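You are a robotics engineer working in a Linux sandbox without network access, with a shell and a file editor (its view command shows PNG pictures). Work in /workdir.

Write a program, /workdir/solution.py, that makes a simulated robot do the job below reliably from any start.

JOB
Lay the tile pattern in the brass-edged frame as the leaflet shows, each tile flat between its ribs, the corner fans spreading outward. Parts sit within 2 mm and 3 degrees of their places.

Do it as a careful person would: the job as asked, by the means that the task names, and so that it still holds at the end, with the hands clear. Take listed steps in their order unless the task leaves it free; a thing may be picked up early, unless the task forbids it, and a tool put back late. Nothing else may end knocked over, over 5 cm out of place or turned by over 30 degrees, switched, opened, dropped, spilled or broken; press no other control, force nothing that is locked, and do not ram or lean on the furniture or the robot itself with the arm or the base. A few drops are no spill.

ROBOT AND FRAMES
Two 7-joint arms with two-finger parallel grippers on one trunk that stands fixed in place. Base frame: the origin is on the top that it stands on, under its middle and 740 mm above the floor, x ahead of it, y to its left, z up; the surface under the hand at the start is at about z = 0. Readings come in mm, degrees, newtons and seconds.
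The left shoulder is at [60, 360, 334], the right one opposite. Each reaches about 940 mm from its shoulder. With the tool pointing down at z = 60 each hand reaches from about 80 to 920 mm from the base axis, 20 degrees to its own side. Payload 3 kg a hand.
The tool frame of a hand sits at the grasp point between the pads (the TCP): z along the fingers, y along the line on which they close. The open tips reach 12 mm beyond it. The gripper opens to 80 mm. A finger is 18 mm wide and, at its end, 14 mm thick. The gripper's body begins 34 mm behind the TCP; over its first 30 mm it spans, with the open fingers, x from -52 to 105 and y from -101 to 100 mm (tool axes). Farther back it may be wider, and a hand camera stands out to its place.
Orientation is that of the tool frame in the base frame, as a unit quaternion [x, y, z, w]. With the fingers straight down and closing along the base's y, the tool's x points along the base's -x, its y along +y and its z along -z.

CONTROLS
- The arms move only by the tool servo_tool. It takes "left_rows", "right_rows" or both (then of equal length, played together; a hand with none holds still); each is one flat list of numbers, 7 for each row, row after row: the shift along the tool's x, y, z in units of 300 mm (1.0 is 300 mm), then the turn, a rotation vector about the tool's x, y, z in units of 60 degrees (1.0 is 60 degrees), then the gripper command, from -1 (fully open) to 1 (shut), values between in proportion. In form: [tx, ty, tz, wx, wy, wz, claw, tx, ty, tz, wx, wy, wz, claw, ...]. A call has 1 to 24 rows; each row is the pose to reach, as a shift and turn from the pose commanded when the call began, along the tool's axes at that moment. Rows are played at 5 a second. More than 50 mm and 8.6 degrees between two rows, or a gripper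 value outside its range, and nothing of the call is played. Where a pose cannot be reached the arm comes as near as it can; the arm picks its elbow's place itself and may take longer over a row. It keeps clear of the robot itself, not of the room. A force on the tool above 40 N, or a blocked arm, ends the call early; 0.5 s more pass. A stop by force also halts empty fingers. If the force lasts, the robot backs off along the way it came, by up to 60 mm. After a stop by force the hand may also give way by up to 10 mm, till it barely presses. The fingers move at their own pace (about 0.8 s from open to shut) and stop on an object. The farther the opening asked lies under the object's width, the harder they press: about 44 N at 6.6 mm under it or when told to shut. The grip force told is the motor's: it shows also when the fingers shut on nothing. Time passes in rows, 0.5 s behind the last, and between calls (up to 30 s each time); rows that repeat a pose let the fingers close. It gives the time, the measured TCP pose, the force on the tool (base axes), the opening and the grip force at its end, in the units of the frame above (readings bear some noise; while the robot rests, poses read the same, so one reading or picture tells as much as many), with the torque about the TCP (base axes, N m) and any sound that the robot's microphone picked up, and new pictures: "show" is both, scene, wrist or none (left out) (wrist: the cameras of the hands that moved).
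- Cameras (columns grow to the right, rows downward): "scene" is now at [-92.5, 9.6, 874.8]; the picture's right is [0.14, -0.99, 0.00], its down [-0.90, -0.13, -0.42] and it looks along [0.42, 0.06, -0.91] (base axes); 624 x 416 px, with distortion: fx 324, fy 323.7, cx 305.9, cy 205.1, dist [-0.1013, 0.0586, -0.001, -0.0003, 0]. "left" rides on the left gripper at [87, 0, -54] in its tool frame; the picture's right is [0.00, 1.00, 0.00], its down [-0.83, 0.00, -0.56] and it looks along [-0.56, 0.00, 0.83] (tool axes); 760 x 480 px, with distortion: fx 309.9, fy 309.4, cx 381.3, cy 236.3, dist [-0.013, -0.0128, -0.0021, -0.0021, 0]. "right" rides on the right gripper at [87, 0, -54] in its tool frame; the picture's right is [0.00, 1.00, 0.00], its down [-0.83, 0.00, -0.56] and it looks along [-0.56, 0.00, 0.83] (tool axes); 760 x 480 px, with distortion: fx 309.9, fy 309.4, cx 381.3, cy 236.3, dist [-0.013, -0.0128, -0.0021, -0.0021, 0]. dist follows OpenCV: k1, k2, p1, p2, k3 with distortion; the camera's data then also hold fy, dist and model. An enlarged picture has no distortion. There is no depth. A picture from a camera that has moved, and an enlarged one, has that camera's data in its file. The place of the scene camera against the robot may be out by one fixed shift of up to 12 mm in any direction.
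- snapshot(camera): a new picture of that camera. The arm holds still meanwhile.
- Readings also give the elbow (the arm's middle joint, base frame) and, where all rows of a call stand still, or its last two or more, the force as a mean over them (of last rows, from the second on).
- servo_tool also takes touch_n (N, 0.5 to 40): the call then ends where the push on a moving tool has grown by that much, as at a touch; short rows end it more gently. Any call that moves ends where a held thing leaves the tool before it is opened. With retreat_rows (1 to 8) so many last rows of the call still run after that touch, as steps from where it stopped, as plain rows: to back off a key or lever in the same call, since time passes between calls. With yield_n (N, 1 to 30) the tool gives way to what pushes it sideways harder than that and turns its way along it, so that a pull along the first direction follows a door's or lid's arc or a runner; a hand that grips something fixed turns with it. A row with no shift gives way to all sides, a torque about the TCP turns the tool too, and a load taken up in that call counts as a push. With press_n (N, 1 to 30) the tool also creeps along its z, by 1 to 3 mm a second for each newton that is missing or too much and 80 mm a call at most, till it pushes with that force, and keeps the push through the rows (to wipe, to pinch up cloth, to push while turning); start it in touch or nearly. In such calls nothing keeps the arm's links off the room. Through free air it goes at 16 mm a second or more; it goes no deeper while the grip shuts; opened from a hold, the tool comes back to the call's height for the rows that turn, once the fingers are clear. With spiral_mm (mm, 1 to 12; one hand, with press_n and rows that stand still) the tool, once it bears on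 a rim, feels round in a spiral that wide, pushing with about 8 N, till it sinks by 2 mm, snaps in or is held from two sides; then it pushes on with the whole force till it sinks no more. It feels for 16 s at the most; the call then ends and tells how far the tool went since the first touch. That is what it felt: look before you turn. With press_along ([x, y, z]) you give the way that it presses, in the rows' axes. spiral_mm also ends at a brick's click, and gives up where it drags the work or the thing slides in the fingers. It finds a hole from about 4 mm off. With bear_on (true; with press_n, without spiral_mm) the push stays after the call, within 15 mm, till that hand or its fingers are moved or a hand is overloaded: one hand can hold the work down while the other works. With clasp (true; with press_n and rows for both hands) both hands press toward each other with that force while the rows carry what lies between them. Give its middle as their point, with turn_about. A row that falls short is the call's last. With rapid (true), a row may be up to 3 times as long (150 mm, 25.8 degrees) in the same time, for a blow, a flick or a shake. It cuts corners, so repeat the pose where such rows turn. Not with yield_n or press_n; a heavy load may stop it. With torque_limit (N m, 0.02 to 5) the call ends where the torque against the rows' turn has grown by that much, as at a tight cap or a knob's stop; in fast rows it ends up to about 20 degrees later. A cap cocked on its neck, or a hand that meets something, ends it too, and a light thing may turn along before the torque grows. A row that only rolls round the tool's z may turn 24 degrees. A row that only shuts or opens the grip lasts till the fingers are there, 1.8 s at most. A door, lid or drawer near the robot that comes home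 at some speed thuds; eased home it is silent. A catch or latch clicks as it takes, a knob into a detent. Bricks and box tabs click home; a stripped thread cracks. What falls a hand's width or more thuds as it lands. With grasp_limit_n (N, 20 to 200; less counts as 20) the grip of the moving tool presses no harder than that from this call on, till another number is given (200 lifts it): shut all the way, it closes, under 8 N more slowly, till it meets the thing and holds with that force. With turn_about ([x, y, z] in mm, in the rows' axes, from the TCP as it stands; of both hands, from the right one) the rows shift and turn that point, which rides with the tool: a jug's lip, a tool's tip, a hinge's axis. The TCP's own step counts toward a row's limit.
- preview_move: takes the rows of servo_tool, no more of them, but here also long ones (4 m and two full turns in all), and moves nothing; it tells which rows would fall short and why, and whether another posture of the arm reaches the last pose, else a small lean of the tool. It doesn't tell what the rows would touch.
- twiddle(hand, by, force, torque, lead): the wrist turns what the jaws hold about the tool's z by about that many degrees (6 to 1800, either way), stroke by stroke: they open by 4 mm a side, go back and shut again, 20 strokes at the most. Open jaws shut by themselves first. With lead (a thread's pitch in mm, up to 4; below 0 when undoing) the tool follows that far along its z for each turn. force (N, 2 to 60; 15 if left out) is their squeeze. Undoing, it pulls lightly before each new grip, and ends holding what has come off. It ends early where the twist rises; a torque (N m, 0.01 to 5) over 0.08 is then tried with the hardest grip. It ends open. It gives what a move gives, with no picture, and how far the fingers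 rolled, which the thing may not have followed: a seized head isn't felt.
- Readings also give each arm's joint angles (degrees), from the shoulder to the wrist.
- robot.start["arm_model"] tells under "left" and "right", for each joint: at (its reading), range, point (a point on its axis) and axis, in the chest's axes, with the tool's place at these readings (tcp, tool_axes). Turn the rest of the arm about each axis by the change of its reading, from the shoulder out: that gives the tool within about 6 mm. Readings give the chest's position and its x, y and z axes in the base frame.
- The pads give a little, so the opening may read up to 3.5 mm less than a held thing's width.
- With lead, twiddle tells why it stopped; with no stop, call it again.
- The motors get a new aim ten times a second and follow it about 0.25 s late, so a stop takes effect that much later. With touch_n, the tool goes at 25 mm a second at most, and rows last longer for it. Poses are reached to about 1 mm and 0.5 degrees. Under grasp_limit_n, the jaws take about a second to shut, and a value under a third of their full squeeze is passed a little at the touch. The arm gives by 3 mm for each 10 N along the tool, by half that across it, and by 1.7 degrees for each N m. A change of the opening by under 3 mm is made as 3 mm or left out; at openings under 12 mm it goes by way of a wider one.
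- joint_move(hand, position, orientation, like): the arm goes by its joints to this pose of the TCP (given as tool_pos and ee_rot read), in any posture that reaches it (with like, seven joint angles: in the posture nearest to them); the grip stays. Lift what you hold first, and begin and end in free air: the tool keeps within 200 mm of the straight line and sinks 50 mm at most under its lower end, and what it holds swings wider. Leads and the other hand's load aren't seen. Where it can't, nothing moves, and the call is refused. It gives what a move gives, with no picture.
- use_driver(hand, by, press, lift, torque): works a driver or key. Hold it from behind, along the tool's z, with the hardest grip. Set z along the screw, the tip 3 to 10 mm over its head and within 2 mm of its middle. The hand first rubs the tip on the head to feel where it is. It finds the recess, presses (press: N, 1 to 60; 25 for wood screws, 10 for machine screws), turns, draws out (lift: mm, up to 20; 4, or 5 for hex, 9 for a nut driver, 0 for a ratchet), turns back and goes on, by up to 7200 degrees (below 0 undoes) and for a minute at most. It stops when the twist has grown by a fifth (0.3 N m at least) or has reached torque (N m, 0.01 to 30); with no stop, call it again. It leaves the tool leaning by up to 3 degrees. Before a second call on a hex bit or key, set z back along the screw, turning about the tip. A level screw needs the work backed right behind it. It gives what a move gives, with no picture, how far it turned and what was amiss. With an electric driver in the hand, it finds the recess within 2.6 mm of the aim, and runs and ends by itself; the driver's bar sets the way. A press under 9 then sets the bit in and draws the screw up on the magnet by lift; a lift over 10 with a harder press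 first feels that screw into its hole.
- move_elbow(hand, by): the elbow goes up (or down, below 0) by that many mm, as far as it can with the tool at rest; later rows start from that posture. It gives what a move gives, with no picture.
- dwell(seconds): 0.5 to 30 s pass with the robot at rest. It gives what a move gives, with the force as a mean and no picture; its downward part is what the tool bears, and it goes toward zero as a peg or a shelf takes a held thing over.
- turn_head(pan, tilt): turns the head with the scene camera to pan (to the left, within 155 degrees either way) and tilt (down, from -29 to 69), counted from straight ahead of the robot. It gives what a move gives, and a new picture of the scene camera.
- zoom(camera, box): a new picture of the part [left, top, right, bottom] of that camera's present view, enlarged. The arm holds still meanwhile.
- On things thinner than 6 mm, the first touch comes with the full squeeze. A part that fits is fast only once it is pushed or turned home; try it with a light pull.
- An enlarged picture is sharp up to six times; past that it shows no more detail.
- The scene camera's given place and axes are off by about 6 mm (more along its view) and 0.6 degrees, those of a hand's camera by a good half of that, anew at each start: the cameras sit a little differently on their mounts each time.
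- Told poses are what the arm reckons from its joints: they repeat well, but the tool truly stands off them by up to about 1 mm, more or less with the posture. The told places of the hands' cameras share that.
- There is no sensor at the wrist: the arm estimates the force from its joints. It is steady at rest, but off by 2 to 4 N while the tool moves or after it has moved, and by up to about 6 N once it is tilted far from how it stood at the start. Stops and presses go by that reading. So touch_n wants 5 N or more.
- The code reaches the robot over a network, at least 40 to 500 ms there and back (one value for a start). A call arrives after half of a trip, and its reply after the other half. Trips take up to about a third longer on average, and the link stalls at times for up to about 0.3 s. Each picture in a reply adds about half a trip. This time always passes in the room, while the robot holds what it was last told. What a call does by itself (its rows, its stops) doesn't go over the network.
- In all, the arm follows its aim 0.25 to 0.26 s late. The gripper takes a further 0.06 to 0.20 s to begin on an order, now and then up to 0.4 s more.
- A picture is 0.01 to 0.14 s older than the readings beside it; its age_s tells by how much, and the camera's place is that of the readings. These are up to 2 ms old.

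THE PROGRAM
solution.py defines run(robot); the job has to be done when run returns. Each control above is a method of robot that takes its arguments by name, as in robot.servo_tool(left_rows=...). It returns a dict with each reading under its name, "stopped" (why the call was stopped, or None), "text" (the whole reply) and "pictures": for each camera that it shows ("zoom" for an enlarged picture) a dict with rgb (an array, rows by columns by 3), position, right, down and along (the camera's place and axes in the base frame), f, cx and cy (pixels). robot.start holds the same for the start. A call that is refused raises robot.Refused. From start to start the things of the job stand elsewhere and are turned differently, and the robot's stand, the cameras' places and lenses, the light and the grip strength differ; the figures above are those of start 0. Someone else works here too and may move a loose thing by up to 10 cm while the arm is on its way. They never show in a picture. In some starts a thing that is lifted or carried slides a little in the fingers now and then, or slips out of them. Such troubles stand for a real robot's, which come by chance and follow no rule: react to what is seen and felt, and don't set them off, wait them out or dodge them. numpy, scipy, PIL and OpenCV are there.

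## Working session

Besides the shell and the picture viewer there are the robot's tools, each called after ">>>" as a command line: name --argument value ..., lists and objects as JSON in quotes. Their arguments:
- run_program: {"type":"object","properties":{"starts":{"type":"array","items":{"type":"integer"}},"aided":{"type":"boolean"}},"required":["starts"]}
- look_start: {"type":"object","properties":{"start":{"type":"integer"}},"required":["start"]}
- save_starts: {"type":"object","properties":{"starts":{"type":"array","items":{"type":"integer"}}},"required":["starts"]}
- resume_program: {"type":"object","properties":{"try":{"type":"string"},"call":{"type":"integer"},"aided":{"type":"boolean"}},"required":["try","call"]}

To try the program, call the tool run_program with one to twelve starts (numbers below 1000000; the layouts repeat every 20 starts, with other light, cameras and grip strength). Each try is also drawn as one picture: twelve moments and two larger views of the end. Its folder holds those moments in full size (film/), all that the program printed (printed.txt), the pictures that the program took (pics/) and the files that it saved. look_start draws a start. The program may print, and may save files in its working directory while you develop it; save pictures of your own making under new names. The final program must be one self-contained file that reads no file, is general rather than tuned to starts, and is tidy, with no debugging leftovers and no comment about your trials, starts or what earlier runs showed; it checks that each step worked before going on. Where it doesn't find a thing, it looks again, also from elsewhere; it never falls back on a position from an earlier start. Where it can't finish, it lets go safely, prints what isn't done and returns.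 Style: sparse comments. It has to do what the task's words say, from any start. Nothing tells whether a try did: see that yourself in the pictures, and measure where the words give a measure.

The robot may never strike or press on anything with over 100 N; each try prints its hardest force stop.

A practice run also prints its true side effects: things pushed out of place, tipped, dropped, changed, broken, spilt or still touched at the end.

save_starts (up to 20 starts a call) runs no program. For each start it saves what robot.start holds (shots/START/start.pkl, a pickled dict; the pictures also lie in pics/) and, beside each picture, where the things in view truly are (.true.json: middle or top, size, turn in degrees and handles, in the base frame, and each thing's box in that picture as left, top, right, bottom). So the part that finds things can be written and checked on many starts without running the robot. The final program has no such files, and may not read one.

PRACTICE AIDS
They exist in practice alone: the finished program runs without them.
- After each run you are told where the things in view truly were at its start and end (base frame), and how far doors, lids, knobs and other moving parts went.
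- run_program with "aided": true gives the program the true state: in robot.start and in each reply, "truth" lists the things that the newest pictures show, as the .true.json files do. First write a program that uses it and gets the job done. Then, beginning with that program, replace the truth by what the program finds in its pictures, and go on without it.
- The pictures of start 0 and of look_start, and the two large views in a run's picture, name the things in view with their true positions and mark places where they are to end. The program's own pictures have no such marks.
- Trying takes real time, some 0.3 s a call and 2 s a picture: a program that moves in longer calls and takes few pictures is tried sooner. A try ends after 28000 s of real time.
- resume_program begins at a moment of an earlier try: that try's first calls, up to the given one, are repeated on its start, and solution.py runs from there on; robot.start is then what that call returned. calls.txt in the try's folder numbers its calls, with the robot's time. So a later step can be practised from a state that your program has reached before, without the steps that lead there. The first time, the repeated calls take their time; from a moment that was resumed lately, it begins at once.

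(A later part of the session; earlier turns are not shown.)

```bash
cd /workdir; cat > dev/lg.sh <<'E'
#!/bin/bash
grep -v -E "cand|calib 1 |leaflet|untwist| aim | table | grip " /workdir/runs/$1/log.txt | sed -E 's/ +/ /g; s/Pocket\(kind=//; s/\[ /[/g; s/another posture of the arm reaches the last pose/AP/; s/preview row [0-9, ]+/preview/' | cut -c1-${2:-150}
E
chmod +x dev/lg.sh; for s in 0 2; do echo == $s; dev/lg.sh 012_start$s; done
```

```text
== 0
34 calib 10 [0.96 -1.08 4.48 0.32 -0.24 -0.23] [300.31 50.17 0. -0.06 0. 0. ] 128.7 0.64
36 bed left 24.5
37 calib 10 [0.82 -1.15 4.49 0.34 -0.24 -0.32] [300.23 50.06 0.2 -0.05 0. 0. ] 130.2 0.58
71 calib 10 [0.29 0.67 2.25 -0.14 -0.22 -0.14] [305.65 50.99 0. 0.07 0. 0. ] 156.5 0.52
73 bed right 24.8
74 calib 10 [0.3 0.86 1.95 -0.19 -0.24 -0.1 ] [305.56 50.88 0.5 0.12 0. 0. ] 172.5 0.48
84 PLAN 'flower', x=0, y=0, yaw=0) left [382.99 229.97 12.3 -49.38 0. 0. ] -90.05 22.1
86 hover flower [1.1 -2.3 -0.29 0.96 0. 0. ] 0.56
91 held [-0.18 0.41 -21.4 89.96 -0.01 0.26] 0.47
95 held [0.14 0.29 -20.81 90.25 0.01 -1.06] 0.0
100 down 1.6 -2.9 [-0.28 -0.02 -0.34]
105 press 4.3
109 PLAN 'green', x=44, y=-22, yaw=90) left [279.73 -145.63 12.3 -61.47 0. 0. ] -90.05 14.79
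111 hover green [-1.5 -2. 0.24 -0.87 0. 0. ] 0.53
116 held [0.26 0.34 -20.92 179.89 0.06 0.1 ] 0.67
118 STOP stopped in row 8 (left hand): the held thing left the tool; the commanded pose is now the measured one
118 RETRY the left arm stopped: stopped in row 8 (left hand): the held thing left the tool; the commanded pose is now the measured one
166 preview(row 4: the arm would meet the other arm; short by 33.0 mm and 13.0 degrees; no clear posture reaches the last pose from here; it does with
167 preview(row 4: the arm would meet the robot's body; short by 51.0 mm and 20.0 degrees; no clear posture reaches the last pose from here; it does w
168 preview(row 4: the arm would meet the other arm; short by 20.0 mm and 8.0 degrees; AP)
169 preview(row 4: the arm would meet the robot's body; short by 63.0 mm and 24.0 degrees; no clear posture reaches the last pose from here; it does w
170 preview(row 4: the arm would meet the other arm; short by 11.0 mm and 5.0 degrees; AP)
171 preview(row 4: the arm would meet the robot's body; short by 70.0 mm and 26.0 degrees; no clear posture reaches the last pose from here; it does w
173 RELAY green right [196.5 281.36 13.68 106.67 -10. 0. ] [365. 275.47 15.68 106.67 -10. 0. ] 45.69
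175 hover green [-0.59 -2.26 0.03 -0.45 0. 0. ] 0.58
180 held [-2.24 0.09 -15.64 0.25 9.92 0.04] 0.55
190 PLAN 'green', x=44, y=-22, yaw=90) left [364.88 276.05 12.3 -73.27 0. 0. ] -90.05 18.6
193 hover green [-1.64 -0.27 0.2 0.06 0. 0. ] 0.56
198 held [-0.52 0.55 -20.93 -179.98 -0.12 0.23] 0.61
202 held [-0.4 0.41 -21.16 -179.66 0.2 0.08] 0.52
203 RETRY the left arm stopped: the arm fell short
206 END cpu 16.16
== 2
35 calib 10 [-4.16 2.23 -5.48 -0.12 0.02 0.07] [405.45 150. 0. 0.03 0. 0. ] 167.4 0.53
37 bed left 24.3
38 calib 10 [-4.18 2.31 -5.3 -0.16 0.02 0.11] [405.29 149.93 0. 0.07 0. 0. ] 174.6 0.45
72 calib 10 [-2.47 -2.87 -2.29 0.17 -0.16 -0.4 ] [405.62 149.81 0. -0.09 0. 0. ] 164.6 0.51
74 bed right 24.3
75 calib 10 [-2.57 -3.11 -2.17 0.12 -0.15 -0.45] [405.59 149.71 0. -0.04 0. 0. ] 173.7 0.46
87 PLAN 'flower', x=0, y=0, yaw=0) left [431.89 372.27 12.3 -26.95 0. 0. ] 0.07 11.99
89 hover flower [-0.86 0.01 -0.46 1.01 0. 0. ] 0.54
94 held [0.89 0.14 -21.17 90.3 0.25 0.06] 0.0
98 held [0.43 0.02 -21.02 90.28 0.27 -0.24] 0.0
101 down -3.4 -3.4 [-0.1 0.13 -0.38]
105 press 0.2
108 PLAN 'green', x=44, y=-22, yaw=90) left [429.22 -57.62 12.3 -90.78 0. 0. ] -89.93 21.51
110 hover green [0.72 0.32 -0.22 -0.24 0. 0. ] 0.53
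115 held [0.7 0.11 -21.32 -179.85 0. 0. ] 0.62
119 held [0.89 0.11 -21.5 -179.58 0.08 -0.01] 0.68
121 down -0.3 -2.8 [0.02 -0.25 0.06]
125 press 0.0
130 preview(row 16: the arm would meet the other arm; short by 49.0 mm and 6.0 degrees; no clear posture reaches the last pose from here)
131 preview(row 16: the arm would meet the other arm; short by 58.0 mm and 7.0 degrees; no clear posture reaches the last pose from here; it does with
132 preview(row 10: the arm would meet the robot's body; short by 27.0 mm and 118.0 degrees; no clear posture reaches the last pose from here)
133 preview(row 16: the arm would meet the other arm; short by 48.0 mm and 6.0 degrees; no clear posture reaches the last pose from here; it does with
134 preview(row 10: the arm would meet the robot's body; short by 28.0 mm and 118.0 degrees; no clear posture reaches the last pose from here; it does
135 preview(row 16: the arm would meet the other arm; short by 60.0 mm and 7.0 degrees; AP)
136 preview(row 10: the arm would meet the robot's body; short by 28.0 mm and 118.0 degrees; AP)
137 preview(row 10: the arm would meet the robot's body; short by 27.0 mm and 117.0 degrees; no clear posture reaches the last pose from here; it does
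138 preview(row 16: the arm would meet the other arm; short by 49.0 mm and 6.0 degrees; no clear posture reaches the last pose from here; it does with
139 preview(row 10: the arm would meet the robot's body; short by 27.0 mm and 117.0 degrees; no clear posture reaches the last pose from here; it does
141 RELAY green left [246.52 368.87 15.21 68.9 40. 0. ] [215. 224.82 17.21 -21.1 40. 0. ] 34.82
143 hover green [-0.92 -0.24 -0.23 -0.04 0. 0. ] 0.51
148 held [11.59 -0.11 -13.05 0.5 -40.11 -0.65] 0.56
155 preview(row 12: the arm would meet the robot's body; short by 31.0 mm and 134.0 degrees; AP)
156 preview(row 12: the arm would meet the robot's body; short by 28.0 mm and 139.0 degrees; AP)
157 preview(row 12: the arm would meet the robot's body; short by 29.0 mm and 140.0 degrees; AP)
158 preview(row 12: the arm would meet the robot's body; short by 29.0 mm and 141.0 degrees; AP)
159 preview(row 12: the arm would meet the robot's body; short by 29.0 mm and 141.0 degrees; AP)
160 preview(row 16: the arm would meet the robot's body; short by 55.0 mm and 0.0 degrees; no clear posture reaches the last pose from here; it does w
162 PLAN 'green', x=-44, y=22, yaw=90) right [221.69 222.24 12.3 -20.69 0. 0. ] 89.96 50.54
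165 hover green [0.18 0.09 -0.38 -0.05 0. 0. ] 0.58
170 held [-6.81 0.09 -21.87 0.03 -0.18 0.27] 0.56
174 held [-7.05 -0.2 -22.16 -0.04 -0.49 0.19] 0.63
180 down -2.7 -2.21 [0.44 -0.72 -0.17]
184 press -0.1
187 PLAN 'cream', x=-22, y=-44, yaw=0) right [365.34 -58.41 12.3 86.13 0. 0. ] -0.04 11.56
189 hover cream [0.53 0.68 -0.21 -0.42 0. 0. ] 0.52
194 held [-0.25 0.06 -20.97 0.17 0. 0. ] 0.5
196 STOP stopped in row 14 (right hand): the held thing left the tool; the commanded pose is now the measured one
196 RETRY the right arm stopped: stopped in row 14 (right hand): the held thing left the tool; the commanded pose is now the measured one
245 preview(row 7: joint 7 at its end (1 is at the shoulder); short by 6.0 mm and 77.0 degrees; AP)
247 PLAN 'cream', x=-22, y=-44, yaw=0) right [342.62 358.51 12.3 69.3 0. 0. ] -0.04 18.87
249 hover cream [-0.82 0.1 0.15 0.49 0. 0. ] 0.59
254 held [0.11 -0.2 -20.91 0.17 -0.03 -0.16] 0.54
258 held [0.46 -0.01 -20.72 0.03 -0.14 -0.01] 0.55
259 RETRY the right arm stopped: the arm fell short
262 END cpu 20.59
```

```bash
cd /workdir; for s in 1 10 17; do echo == $s; dev/lg.sh 012_start$s | awk '{k=$2$3$4$5$6$7$8$9; c[k]++; if (c[k]<3) print}' | head -60; done
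```

```text
== 1
29 calib 8 [0.35 -0.39 -4.12 -0.1 0.17 -0.15] [305.67 149.97 0. -0.08 0. 0. ] 170.75 0.68
31 bed left 24.5
32 calib 8 [0.06 -0.03 -4.11 -0.09 0.21 -0.03] [305.5 149.83 0.2 -0.02 0. 0. ] 169.38 0.44
67 calib 10 [1.87 -1.11 3.15 -0.08 0.06 0.28] [304.94 150.02 0. 0.07 0. 0. ] 161.2 0.6
69 bed right 24.3
70 calib 10 [1.84 -1.26 3.32 -0.13 0.06 0.26] [304.78 149.97 0. 0.1 0. 0. ] 171.7 0.4
83 PLAN 'flower', x=0, y=0, yaw=0) left [413.52 344.98 12.3 -31.81 0. 0. ] -0.02 18.77
85 hover flower [-0.61 -0.37 0.19 0.1 0. 0. ] 0.54
90 held [0.19 0.23 -21.5 89.93 -0.11 0.03] 0.0
94 held [-0.29 0.32 -21.18 89.8 0.03 -0.22] 0.0
96 down -3.2 -3.3 [-0.16 -0.17 0.21]
100 press 0.2
103 PLAN 'green', x=44, y=-22, yaw=90) left [238.22 -45.67 12.3 -115.13 0. 0. ] -90.02 10.87
105 hover green [-0.06 0.15 0.02 0.03 0. 0. ] 0.6
110 held [0.13 -0.06 -21.4 179.98 0.12 -0.19] 0.58
114 held [0.18 0.19 -21.66 179.99 0.48 -0.18] 0.67
117 down -0.4 -2.64 [-0.13 -0.1 0.15]
121 press 0.1
126 preview(row 16: the arm would meet the other arm; short by 40.0 mm and 7.0 degrees; no clear posture reaches the last pose from here)
127 preview(row 15: the arm would meet the other arm; short by 25.0 mm and 4.0 degrees; no clear posture reaches the last pose from here)
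128 preview(row 16: the arm would meet the other arm; short by 48.0 mm and 8.0 degrees; no clear posture reaches the last pose from here)
129 preview(row 15: the arm would meet the other arm; short by 17.0 mm and 3.0 degrees; no clear posture reaches the last pose from here)
131 preview(row 20: the arm would meet the robot's body; short by 77.0 mm and 343.0 degrees; no clear posture reaches the last pose from here)
134 preview(row 16: the arm would meet the robot's body; short by 76.0 mm and 337.0 degrees; no clear posture reaches the last pose from here)
135 preview(row 20: the arm would meet the robot's body; short by 78.0 mm and 346.0 degrees; no clear posture reaches the last pose from here)
138 preview(row 15: the arm would meet the robot's body; short by 75.0 mm and 332.0 degrees; no clear posture reaches the last pose from here)
139 preview(row 19: the arm would meet the other arm; short by 7.0 mm and 1.0 degrees; no clear posture reaches the last pose from here)
141 preview(row 21: the arm would meet the robot's body; short by 68.0 mm and 343.0 degrees; no clear posture reaches the last pose from here)
141 END cpu 13.94
== 10
35 calib 10 [0.82 3.71 1.8 0.15 -0.29 -0.02] [355.58 -49.66 0. 0.02 0. 0. ] 156.3 0.69
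37 bed left 24.3
38 calib 10 [0.74 3.66 1.93 0.16 -0.29 0. ] [355.28 -49.72 0. 0.05 0. 0. ] 158.3 0.47
72 calib 10 [-4.17 0.02 -1.66 0.07 0.03 -0.42] [355.84 -49.56 0. 0.04 0. 0. ] 158.6 0.63
74 bed right 24.1
75 calib 10 [-4.25 -0.23 -1.36 0.06 0.03 -0.43] [355.73 -49.64 -0.2 0.07 0. 0. ] 165.8 0.44
95 PLAN 'flower', x=0, y=0, yaw=0) left [351.97 179.82 12.3 -0.33 0. 0. ] 0.05 9.9
97 hover flower [0.14 0.13 -0.31 -1.12 0. 0. ] 0.58
102 held [0.64 0.2 -20.95 0.62 0.11 -0. ] 0.0
106 held [0.3 0.1 -20.67 0.22 -0.11 -0.21] 0.0
109 down -3.1 -3.0 [-0.14 -0.22 -0.18]
113 press -0.3
118 preview(row 13: the arm would meet the robot's body; short by 32.0 mm and 143.0 degrees; AP)
120 PLAN 'green', x=-44, y=22, yaw=90) left [342.94 -249.01 12.3 -96.2 0. 0. ] -89.95 14.47
123 hover green [0.75 0.61 -0.3 0.2 0. 0. ] 0.55
129 held [0.95 0.4 -21.96 -179.96 0.02 0.49] 0.64
133 held [0.79 0.39 -22.06 179.75 -0.05 0.49] 0.65
135 down -0.5 -2.24 [-0.02 0.45 0.22]
139 press -0.1
143 preview(row 13: the arm would meet the robot's body; short by 32.0 mm and 145.0 degrees; AP)
149 RELAY green left [191.83 145.67 15.15 -44.81 30. 0. ] [190. 100.32 17.15 -89.81 30. 0. ] 17.07
151 hover green [0.06 -0.1 -0.01 -0.15 0. 0. ] 0.6
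156 held [8.23 0.44 -15.1 179.68 29.87 -0.03] 0.62
166 PLAN 'green', x=44, y=-22, yaw=90) right [190.91 100.18 12.3 89.92 0. 0. ] 90.07 12.3
169 hover green [-1.05 -6.13 -0.23 0.39 0. 0. ] 0.07
169 RETRY the green tile is not where it was
189 PLAN 'green', x=44, y=-22, yaw=90) right [196.58 159.08 12.3 90.48 0. 0. ] 90.07 20.65
192 hover green [-0.63 0.03 -0.12 -0.33 0. 0. ] 0.6
201 held [6.89 -0.34 -20.88 0.34 0. 0. ] 0.66
205 held [7.86 0.06 -21.61 0.26 -0.58 -0.21] 0.6
209 down -3.4 -2.61 [0.17 -0.13 -0.35]
213 press 0.0
216 PLAN 'cream', x=-22, y=-44, yaw=0) right [287.7 182.62 12.3 76.8 0. 0. ] 0.07 13.26
218 hover cream [-0.29 0.52 -0.4 -0.39 0. 0. ] 0.62
224 held [-0.24 -0.12 -21.12 0.3 0.02 0.16] 0.55
226 STOP stopped in row 10 (right hand): the held thing left the tool; the commanded pose is now the measured one
226 RETRY the right arm stopped: stopped in row 10 (right hand): the held thing left the tool; the commanded pose is now the measured one
275 preview(row 14: the arm would meet the robot's body; short by 23.0 mm and 3.0 degrees; no clear posture reaches the last pose from here; it does w
276 preview(row 10: the arm would meet the robot's body; short by 27.0 mm and 114.0 degrees; no clear posture reaches the last pose from here; it does
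277 preview(row 14: the arm would meet the other arm; short by 26.0 mm and 4.0 degrees; no clear posture reaches the last pose from here; it does with
278 preview(row 10: the arm would meet the robot's body; short by 27.0 mm and 115.0 degrees; no clear posture reaches the last pose from here; it does
279 preview(row 14: the arm would meet the other arm; short by 28.0 mm and 4.0 degrees; no clear posture reaches the last pose from here; it does with
281 preview(row 14: the arm would meet the robot's body; short by 23.0 mm and 3.0 degrees; no clear posture reaches the last pose from here; it does w
285 preview(row 15: the arm would meet the other arm; short by 29.0 mm and 3.0 degrees; no clear posture reaches the last pose from here; it does with
287 preview(row 15: the arm would meet the other arm; short by 29.0 mm and 3.0 degrees; no clear posture reaches the last pose from here; it does with
297 preview(row 15: the arm would meet the robot's body; short by 27.0 mm and 3.0 degrees; no clear posture reaches the last pose from here; it does w
299 preview(row 8: joint 7 at its end (1 is at the shoulder); short by 24.0 mm and 111.0 degrees; no clear posture reaches the last pose from here; it
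304 preview(row 9: joint 7 at its end (1 is at the shoulder); short by 24.0 mm and 111.0 degrees; no clear posture reaches the last pose from here; it
306 preview(row 9: joint 7 at its end (1 is at the shoulder); short by 25.0 mm and 112.0 degrees; no clear posture reaches the last pose from here; it
309 preview(row 15: the arm would meet the robot's body; short by 17.0 mm and 2.0 degrees; no clear posture reaches the last pose from here; it does w
310 preview(row 8: joint 2, 7 at its end (1 is at the shoulder); short by 25.0 mm and 111.0 degrees; no clear posture reaches the last pose from here;
312 preview(row 9: the arm would meet the robot's body; short by 26.0 mm and 110.0 degrees; no clear posture reaches the last pose from here; it does 
316 preview(row 8: joint 2, 7 at its end (1 is at the shoulder); short by 25.0 mm and 112.0 degrees; no clear posture reaches the last pose from here;
321 preview(row 9: the arm would meet the robot's body; short by 26.0 mm and 110.0 degrees; no clear posture reaches the last pose from here; it does 
324 END cpu 45.43
== 17
34 calib 10 [0.17 -3.12 -1.86 0.05 -0.08 0.18] [304.35 0.47 0. -0.05 0. 0. ] 168.2 0.47
36 bed left 24.4
37 calib 10 [0.13 -3.07 -1.88 0.04 -0.08 0.18] [304.42 0.42 0.1 -0.04 0. 0. ] 173.1 0.43
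71 calib 10 [-2.18 -0.13 -6.4 0.06 0.1 -0.43] [304.99 0.3 0. 0.04 0. 0. ] 167.6 0.54
73 bed right 24.5
74 calib 10 [-2.26 -0.14 -6.47 0.01 0.1 -0.42] [304.95 0.22 0.2 0.08 0. 0. ] 175.6 0.39
87 PLAN 'flower', x=0, y=0, yaw=0) left [393.7 236.25 12.3 1.15 0. 0. ] -0.04 13.48
89 hover flower [4.34 1.96 -0.41 -1.76 0. 0. ] 0.55
94 held [-0.04 0.22 -20.98 0.03 -0.11 0. ] 0.0
95 STOP stopped in row 3 (left hand): the held thing left the tool; the commanded pose is now the measured one
95 RETRY the left arm stopped: stopped in row 3 (left hand): the held thing left the tool; the commanded pose is now the measured one
107 PLAN 'flower', x=0, y=0, yaw=0) left [394.75 233.45 12.3 0.33 0. 0. ] -0.04 13.55
109 hover flower [3.32 1.85 -0.35 -1.34 0. 0. ] 0.52
113 STOP stopped in row 12 (left hand): the force on the tool passed its limit at 40 N (the readings are from after the stop); the commanded pose is n
118 held [-0.22 0.49 -21.89 -0.36 0.11 -0. ] 0.55
119 STOP stopped in row 3 (left hand): the held thing left the tool; the commanded pose is now the measured one
119 RETRY the left arm stopped: stopped in row 3 (left hand): the held thing left the tool; the commanded pose is now the measured one
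131 PLAN 'flower', x=0, y=0, yaw=0) left [394.95 234.59 12.3 -0.31 0. 0. ] -0.04 13.59
133 hover flower [3.33 2.65 -0.52 -0.62 0. 0. ] 0.55
138 held [-0.31 0.34 -21.1 -0.28 0.34 -0. ] 0.0
142 held [-0.01 0.59 -21.11 0.36 0.01 0.34] 0.0
144 down -3.1 -2.9 [0.41 0.12 0.08]
148 press -0.3
151 PLAN 'green', x=-44, y=22, yaw=90) left [246.39 -211.54 12.3 -55.87 0. 0. ] -90.04 26.32
153 hover green [-0.15 0.81 -0.14 -0.64 0. 0. ] 0.53
160 held [0.09 0.18 -21.51 179.86 0.1 -0.05] 0.6
164 held [0.33 0.29 -21.72 179.89 0.61 -0.22] 0.61
170 down -0.2 -2.57 [-0.37 -0.45 0.24]
174 press -0.1
179 preview(row 15: the arm would meet the other arm; short by 37.0 mm and 6.0 degrees; no clear posture reaches the last pose from here; it does with
180 preview(row 15: the arm would meet the other arm; short by 30.0 mm and 5.0 degrees; AP)
182 preview(row 9: the arm would meet the robot's body; short by 21.0 mm and 95.0 degrees; no clear posture reaches the last pose from here)
185 preview(row 9: the arm would meet the robot's body; short by 20.0 mm and 94.0 degrees; no clear posture reaches the last pose from here; it does w
190 RELAY green right [128.67 219.23 13.68 93.78 -10. 0. ] [365. 275.32 15.68 93.78 -10. 0. ] 42.56
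193 hover green [-2.09 0.03 -0.12 0.69 0. 0. ] 0.59
198 held [-2.76 0.47 -15.28 0.09 9.91 0.11] 0.54
208 PLAN 'green', x=44, y=-22, yaw=90) left [364.34 276.16 12.3 -85.85 0. 0. ] -90.04 16.6
211 hover green [0.88 -0.13 -0.12 -0.13 0. 0. ] 0.59
213 STOP stopped in row 11 (left hand): the force on the tool passed its limit at 40 N (the readings are from after the stop); the commanded pose is n
216 held [-0.22 0.24 -21.73 179.86 0.08 -0.08] 0.66
218 STOP stopped in row 8 (left hand): the held thing left the tool; the commanded pose is now the measured one
232 PLAN 'green', x=44, y=-22, yaw=90) left [364.91 137.42 12.3 -96.58 0. 0. ] -90.04 27.94
234 hover green [-9.58 2.83 0.18 -1.66 0. 0. ] 0.07
234 RETRY the green tile is not where it was
246 PLAN 'green', x=44, y=-22, yaw=90) left [364.79 137.35 12.3 -96.42 0. 0. ] -90.04 27.4
248 hover green [-9.43 2.86 0.17 -1.76 0. 0. ] 0.06
248 RETRY the green tile is not where it was
260 PLAN 'green', x=44, y=-22, yaw=90) left [364.63 137.42 12.3 -96.3 0. 0. ] -90.04 27.49
262 hover green [-9.85 2.7 0.14 -1.45 0. 0. ] 0.06
274 PLAN 'green', x=44, y=-22, yaw=90) left [364.75 137.39 12.3 -96.41 0. 0. ] -90.04 27.71
276 hover green [-9.8 2.91 0.12 -1.83 0. 0. ] 0.06
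288 PLAN 'green', x=44, y=-22, yaw=90) left [364.77 137.46 12.3 -96.48 0. 0. ] -90.04 27.73
290 hover green [-9.6 2.9 0.05 -1.71 0. 0. ] 0.07
302 PLAN 'green', x=44, y=-22, yaw=90) left [364.8 137.42 12.3 -96.53 0. 0. ] -90.04 27.82
304 hover green [-9.91 3.02 0.07 -1.71 0. 0. ] 0.07
316 PLAN 'green', x=44, y=-22, yaw=90) left [364.74 137.43 12.3 -96.44 0. 0. ] -90.04 27.68
318 hover green [-9.17 8.22 0.1 -3.51 0. 0. ] 0.06
330 PLAN 'green', x=44, y=-22, yaw=90) left [364.72 137.45 12.3 -96.42 0. 0. ] -90.04 27.65
332 hover green [-9.78 2.96 0.26 -1.82 0. 0. ] 0.06
344 PLAN 'green', x=44, y=-22, yaw=90) left [364.75 137.42 12.3 -96.47 0. 0. ] -90.04 27.73
```

```bash
cd /workdir; ls; ls dev runs; wc -l dev/p*.py dev/hook.py; cat dev/build.sh; cat dev/p1_geom.py
```

```text
dev
pics
runs
shots
solution.py
start0
dev:
a.png
b.png
build.sh
c.pkl
cal.pkl
cal3.pkl
cam.py
ed.py
hook.py
layouts.py
lg.sh
m0.png
m12.png
m18.png
m6.png
mini.py
mont.py
off.py
p1_geom.py
p2_vision.py
p3_arm.py
p4_job.py
t1.py
t10.py
t11.py
t12.py
t13.py
t2.py
t3.py
t4.py
t5.py
t6.py
t7.py
t8.py
t9.py

runs:
002_start1
003_start0
003_start1
003_start2
003_start3
004_start3
005_start3
006_start3
007_start17
008_start0
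008_start1
008_start11
008_start14
008_start17
008_start19
008_start2
008_start7
009_start3
010_start3
011_start3
012_start0
012_start1
012_start10
012_start17
012_start2
012_start7
  153 dev/p1_geom.py
  307 dev/p2_vision.py
  148 dev/p3_arm.py
  403 dev/p4_job.py
   41 dev/hook.py
 1052 total
#!/bin/bash
cd /workdir; cat dev/p1_geom.py dev/p2_vision.py dev/p3_arm.py dev/p4_job.py dev/hook.py > solution.py; python3 -m py_compile solution.py && rm -rf __pycache__
"""Lay the tile pattern in the brass-edged frame. Lengths are in mm, angles in degrees.

A pose is (x, y, z, yaw, pitch, roll) or its 4 x 4 matrix. A hand's axes have z up and y along
the closing line; a tile's origin is the middle of its underside, with x along its length.
"""
from collections import namedtuple
from itertools import product

import cv2
import numpy as np
from numpy.linalg import inv, norm
from scipy.ndimage import gaussian_filter1d
from scipy.optimize import least_squares
from scipy.spatial.transform import Rotation

Pocket = namedtuple('Pocket', 'kind x y yaw')
Tile = namedtuple('Tile', 'kind pose')
Box = namedtuple('Box', 'pose half')
Grasp = namedtuple('Grasp', 'cost arm tile pose opening')

# In the leaflet's order. A corner tile's fan spreads toward its own +x, +y.
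POCKETS = [
    Pocket('flower', 0, 0, 0),
    Pocket('green', 44, -22, 90), Pocket('green', -44, 22, 90),
    Pocket('cream', 22, 44, 0), Pocket('cream', -22, -44, 0),
    Pocket('border', 82, 0, 90), Pocket('border', -82, 0, 90),
    Pocket('border', 0, 82, 0), Pocket('border', 0, -82, 0),
    Pocket('corner', 82, 82, 0), Pocket('corner', -82, 82, 90),
    Pocket('corner', -82, -82, 180), Pocket('corner', 82, -82, 270),
]
SIZE = {'flower': (40, 40), 'green': (84, 40), 'cream': (84, 40),
        'border': (128, 28), 'corner': (28, 28)}
THICK = 12.0
ROUNDING = 0.8
FAN_CENTRE, FAN_RADII = -13.0, (9.0, 14.8, 22.7)
BED = 12.0
FRAME_HALF = 118.0
BRASS_EDGES = np.array([(97.3, 12.0), (98.3, 18.0), (100.4, 18.0), (100.4, 10.5)])
CARD_WIDTH, CARD_LENGTH, CARD_LEAN, CARD_FOOT = 420.0, 302.0, 28.7, 193.0
CARD_EDGE = np.array([0.7, 0, 5.2])
TIP = 12.3
BITE = 3.0
TOOL_AXES = np.diag([-1.0, 1.0, -1.0])


class Retry(Exception):
    """A step failed; the table has to be looked over again."""


class Stuck(Exception):
    """The job cannot be finished."""


# Geometry

def matrix(q):
    q = np.asarray(q, float)
    turn = Rotation.from_euler('ZYX', q[..., 3:].reshape(-1, 3), degrees=True).as_matrix()
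    pose = np.zeros(q.shape[:-1] + (4, 4))
    pose[..., :3, :3] = turn.reshape(q.shape[:-1] + (3, 3))
    pose[..., :3, 3] = q[..., :3]
    pose[..., 3, 3] = 1
    return pose


def six(x=0.0, y=0.0, z=0.0, yaw=0.0, pitch=0.0, roll=0.0):
    return np.array([x, y, z, yaw, pitch, roll], float)


def at(*args, **kwargs):
    return matrix(six(*args, **kwargs))


def wrap(angle):
    return (angle + 180) % 360 - 180


def values(pose, near_yaw=0.0):
    q = np.r_[pose[:3, 3], Rotation.from_matrix(pose[:3, :3]).as_euler('ZYX', degrees=True)]
    q[3] = near_yaw + wrap(q[3] - near_yaw)
    return q


def placed(pose, points):
    return np.asarray(points, float) @ pose[:3, :3].T + pose[:3, 3]


def unit(v):
    return v / np.maximum(norm(v, axis=-1, keepdims=True), 1e-9)


def ramp(v, zero, one):
    return np.clip((v - zero) / (one - zero), 0, 1)


def block(xs, ys, zs):
    return np.array(list(product(xs, ys, zs)), float)


def between(stops, step, turn):
    """Poses along the straight pieces through the stops, without the first stop."""
    path = []
    for a, b in zip(stops, stops[1:]):
        count = max(1, int(np.ceil(max(norm((b - a)[:3]) / step, norm((b - a)[3:]) / turn))))
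        path += list(np.linspace(a, b, count + 1)[1:])


def tile_points(tile):
    length, width = SIZE[tile.kind]
    return placed(tile.pose, block((-length / 2, length / 2), (-width / 2, width / 2), (0, THICK)))


def tile_box(tile):
    return Box(tile.pose @ at(z=THICK / 2), np.r_[SIZE[tile.kind], THICK] / 2)


def finger_hulls(gap, tip=TIP):
    hulls = []
    for side in (-1, 1):
        inner = side * gap / 2
        hulls.append(np.vstack([block((-9, 9), (inner, inner + side * 14), (-tip,)),
                                block((-9, 9), (inner, inner + side * 15.5), (10,))]))
        hulls.append(np.vstack([block((-10, 10), (inner + side * 3, inner + side * 17), (8,)),
                                block((-12, 12), (inner + side * 8, inner + side * 33), (36,))]))
    return hulls


HAND_HULLS = [
    np.vstack([block((-24, 24), (-95, 95), (34,)), block((-24, 24), (-101, 101), (45, 112))]),
    block((24, 52), (-17, 17), (41, 80)),
    block((-112, -24), (-30, 30), (41, 84)),
    np.array([(55 * np.cos(a), 55 * np.sin(a), z)
              for a in np.arange(12) * np.pi / 6 for z in (108, 290)]),
    block((0, 66), (-66, 66), (110, 146)),
]


def clearance(poses, hulls, boxes):
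    """For each pose the least distance, by separating axes, from its hulls to the boxes."""
    local = inv(poses.reshape(-1, 4, 4))[:, None] @ np.array([b.pose for b in boxes])
    axes = local[..., :3, :3].swapaxes(-1, -2)
    own = np.broadcast_to(np.eye(3), axes.shape)
    crossed = np.cross(own[..., None, :], axes[..., None, :, :]).reshape(axes.shape[:2] + (9, 3))
    ways = unit(np.concatenate([own, axes, crossed], 2) + (0, 0, 1e-6))
    middle = (ways * local[..., None, :3, 3]).sum(-1)
    extent = (abs(ways @ local[..., :3, :3]) * np.array([b.half for b in boxes])[:, None]).sum(-1)
    least = np.inf
    for hull in hulls:
        spans = ways @ hull.T - middle[..., None]
        least = np.minimum(least, (np.maximum(spans.min(-1), -spans.max(-1)) - extent).max(-1).min(-1))
    return least
```

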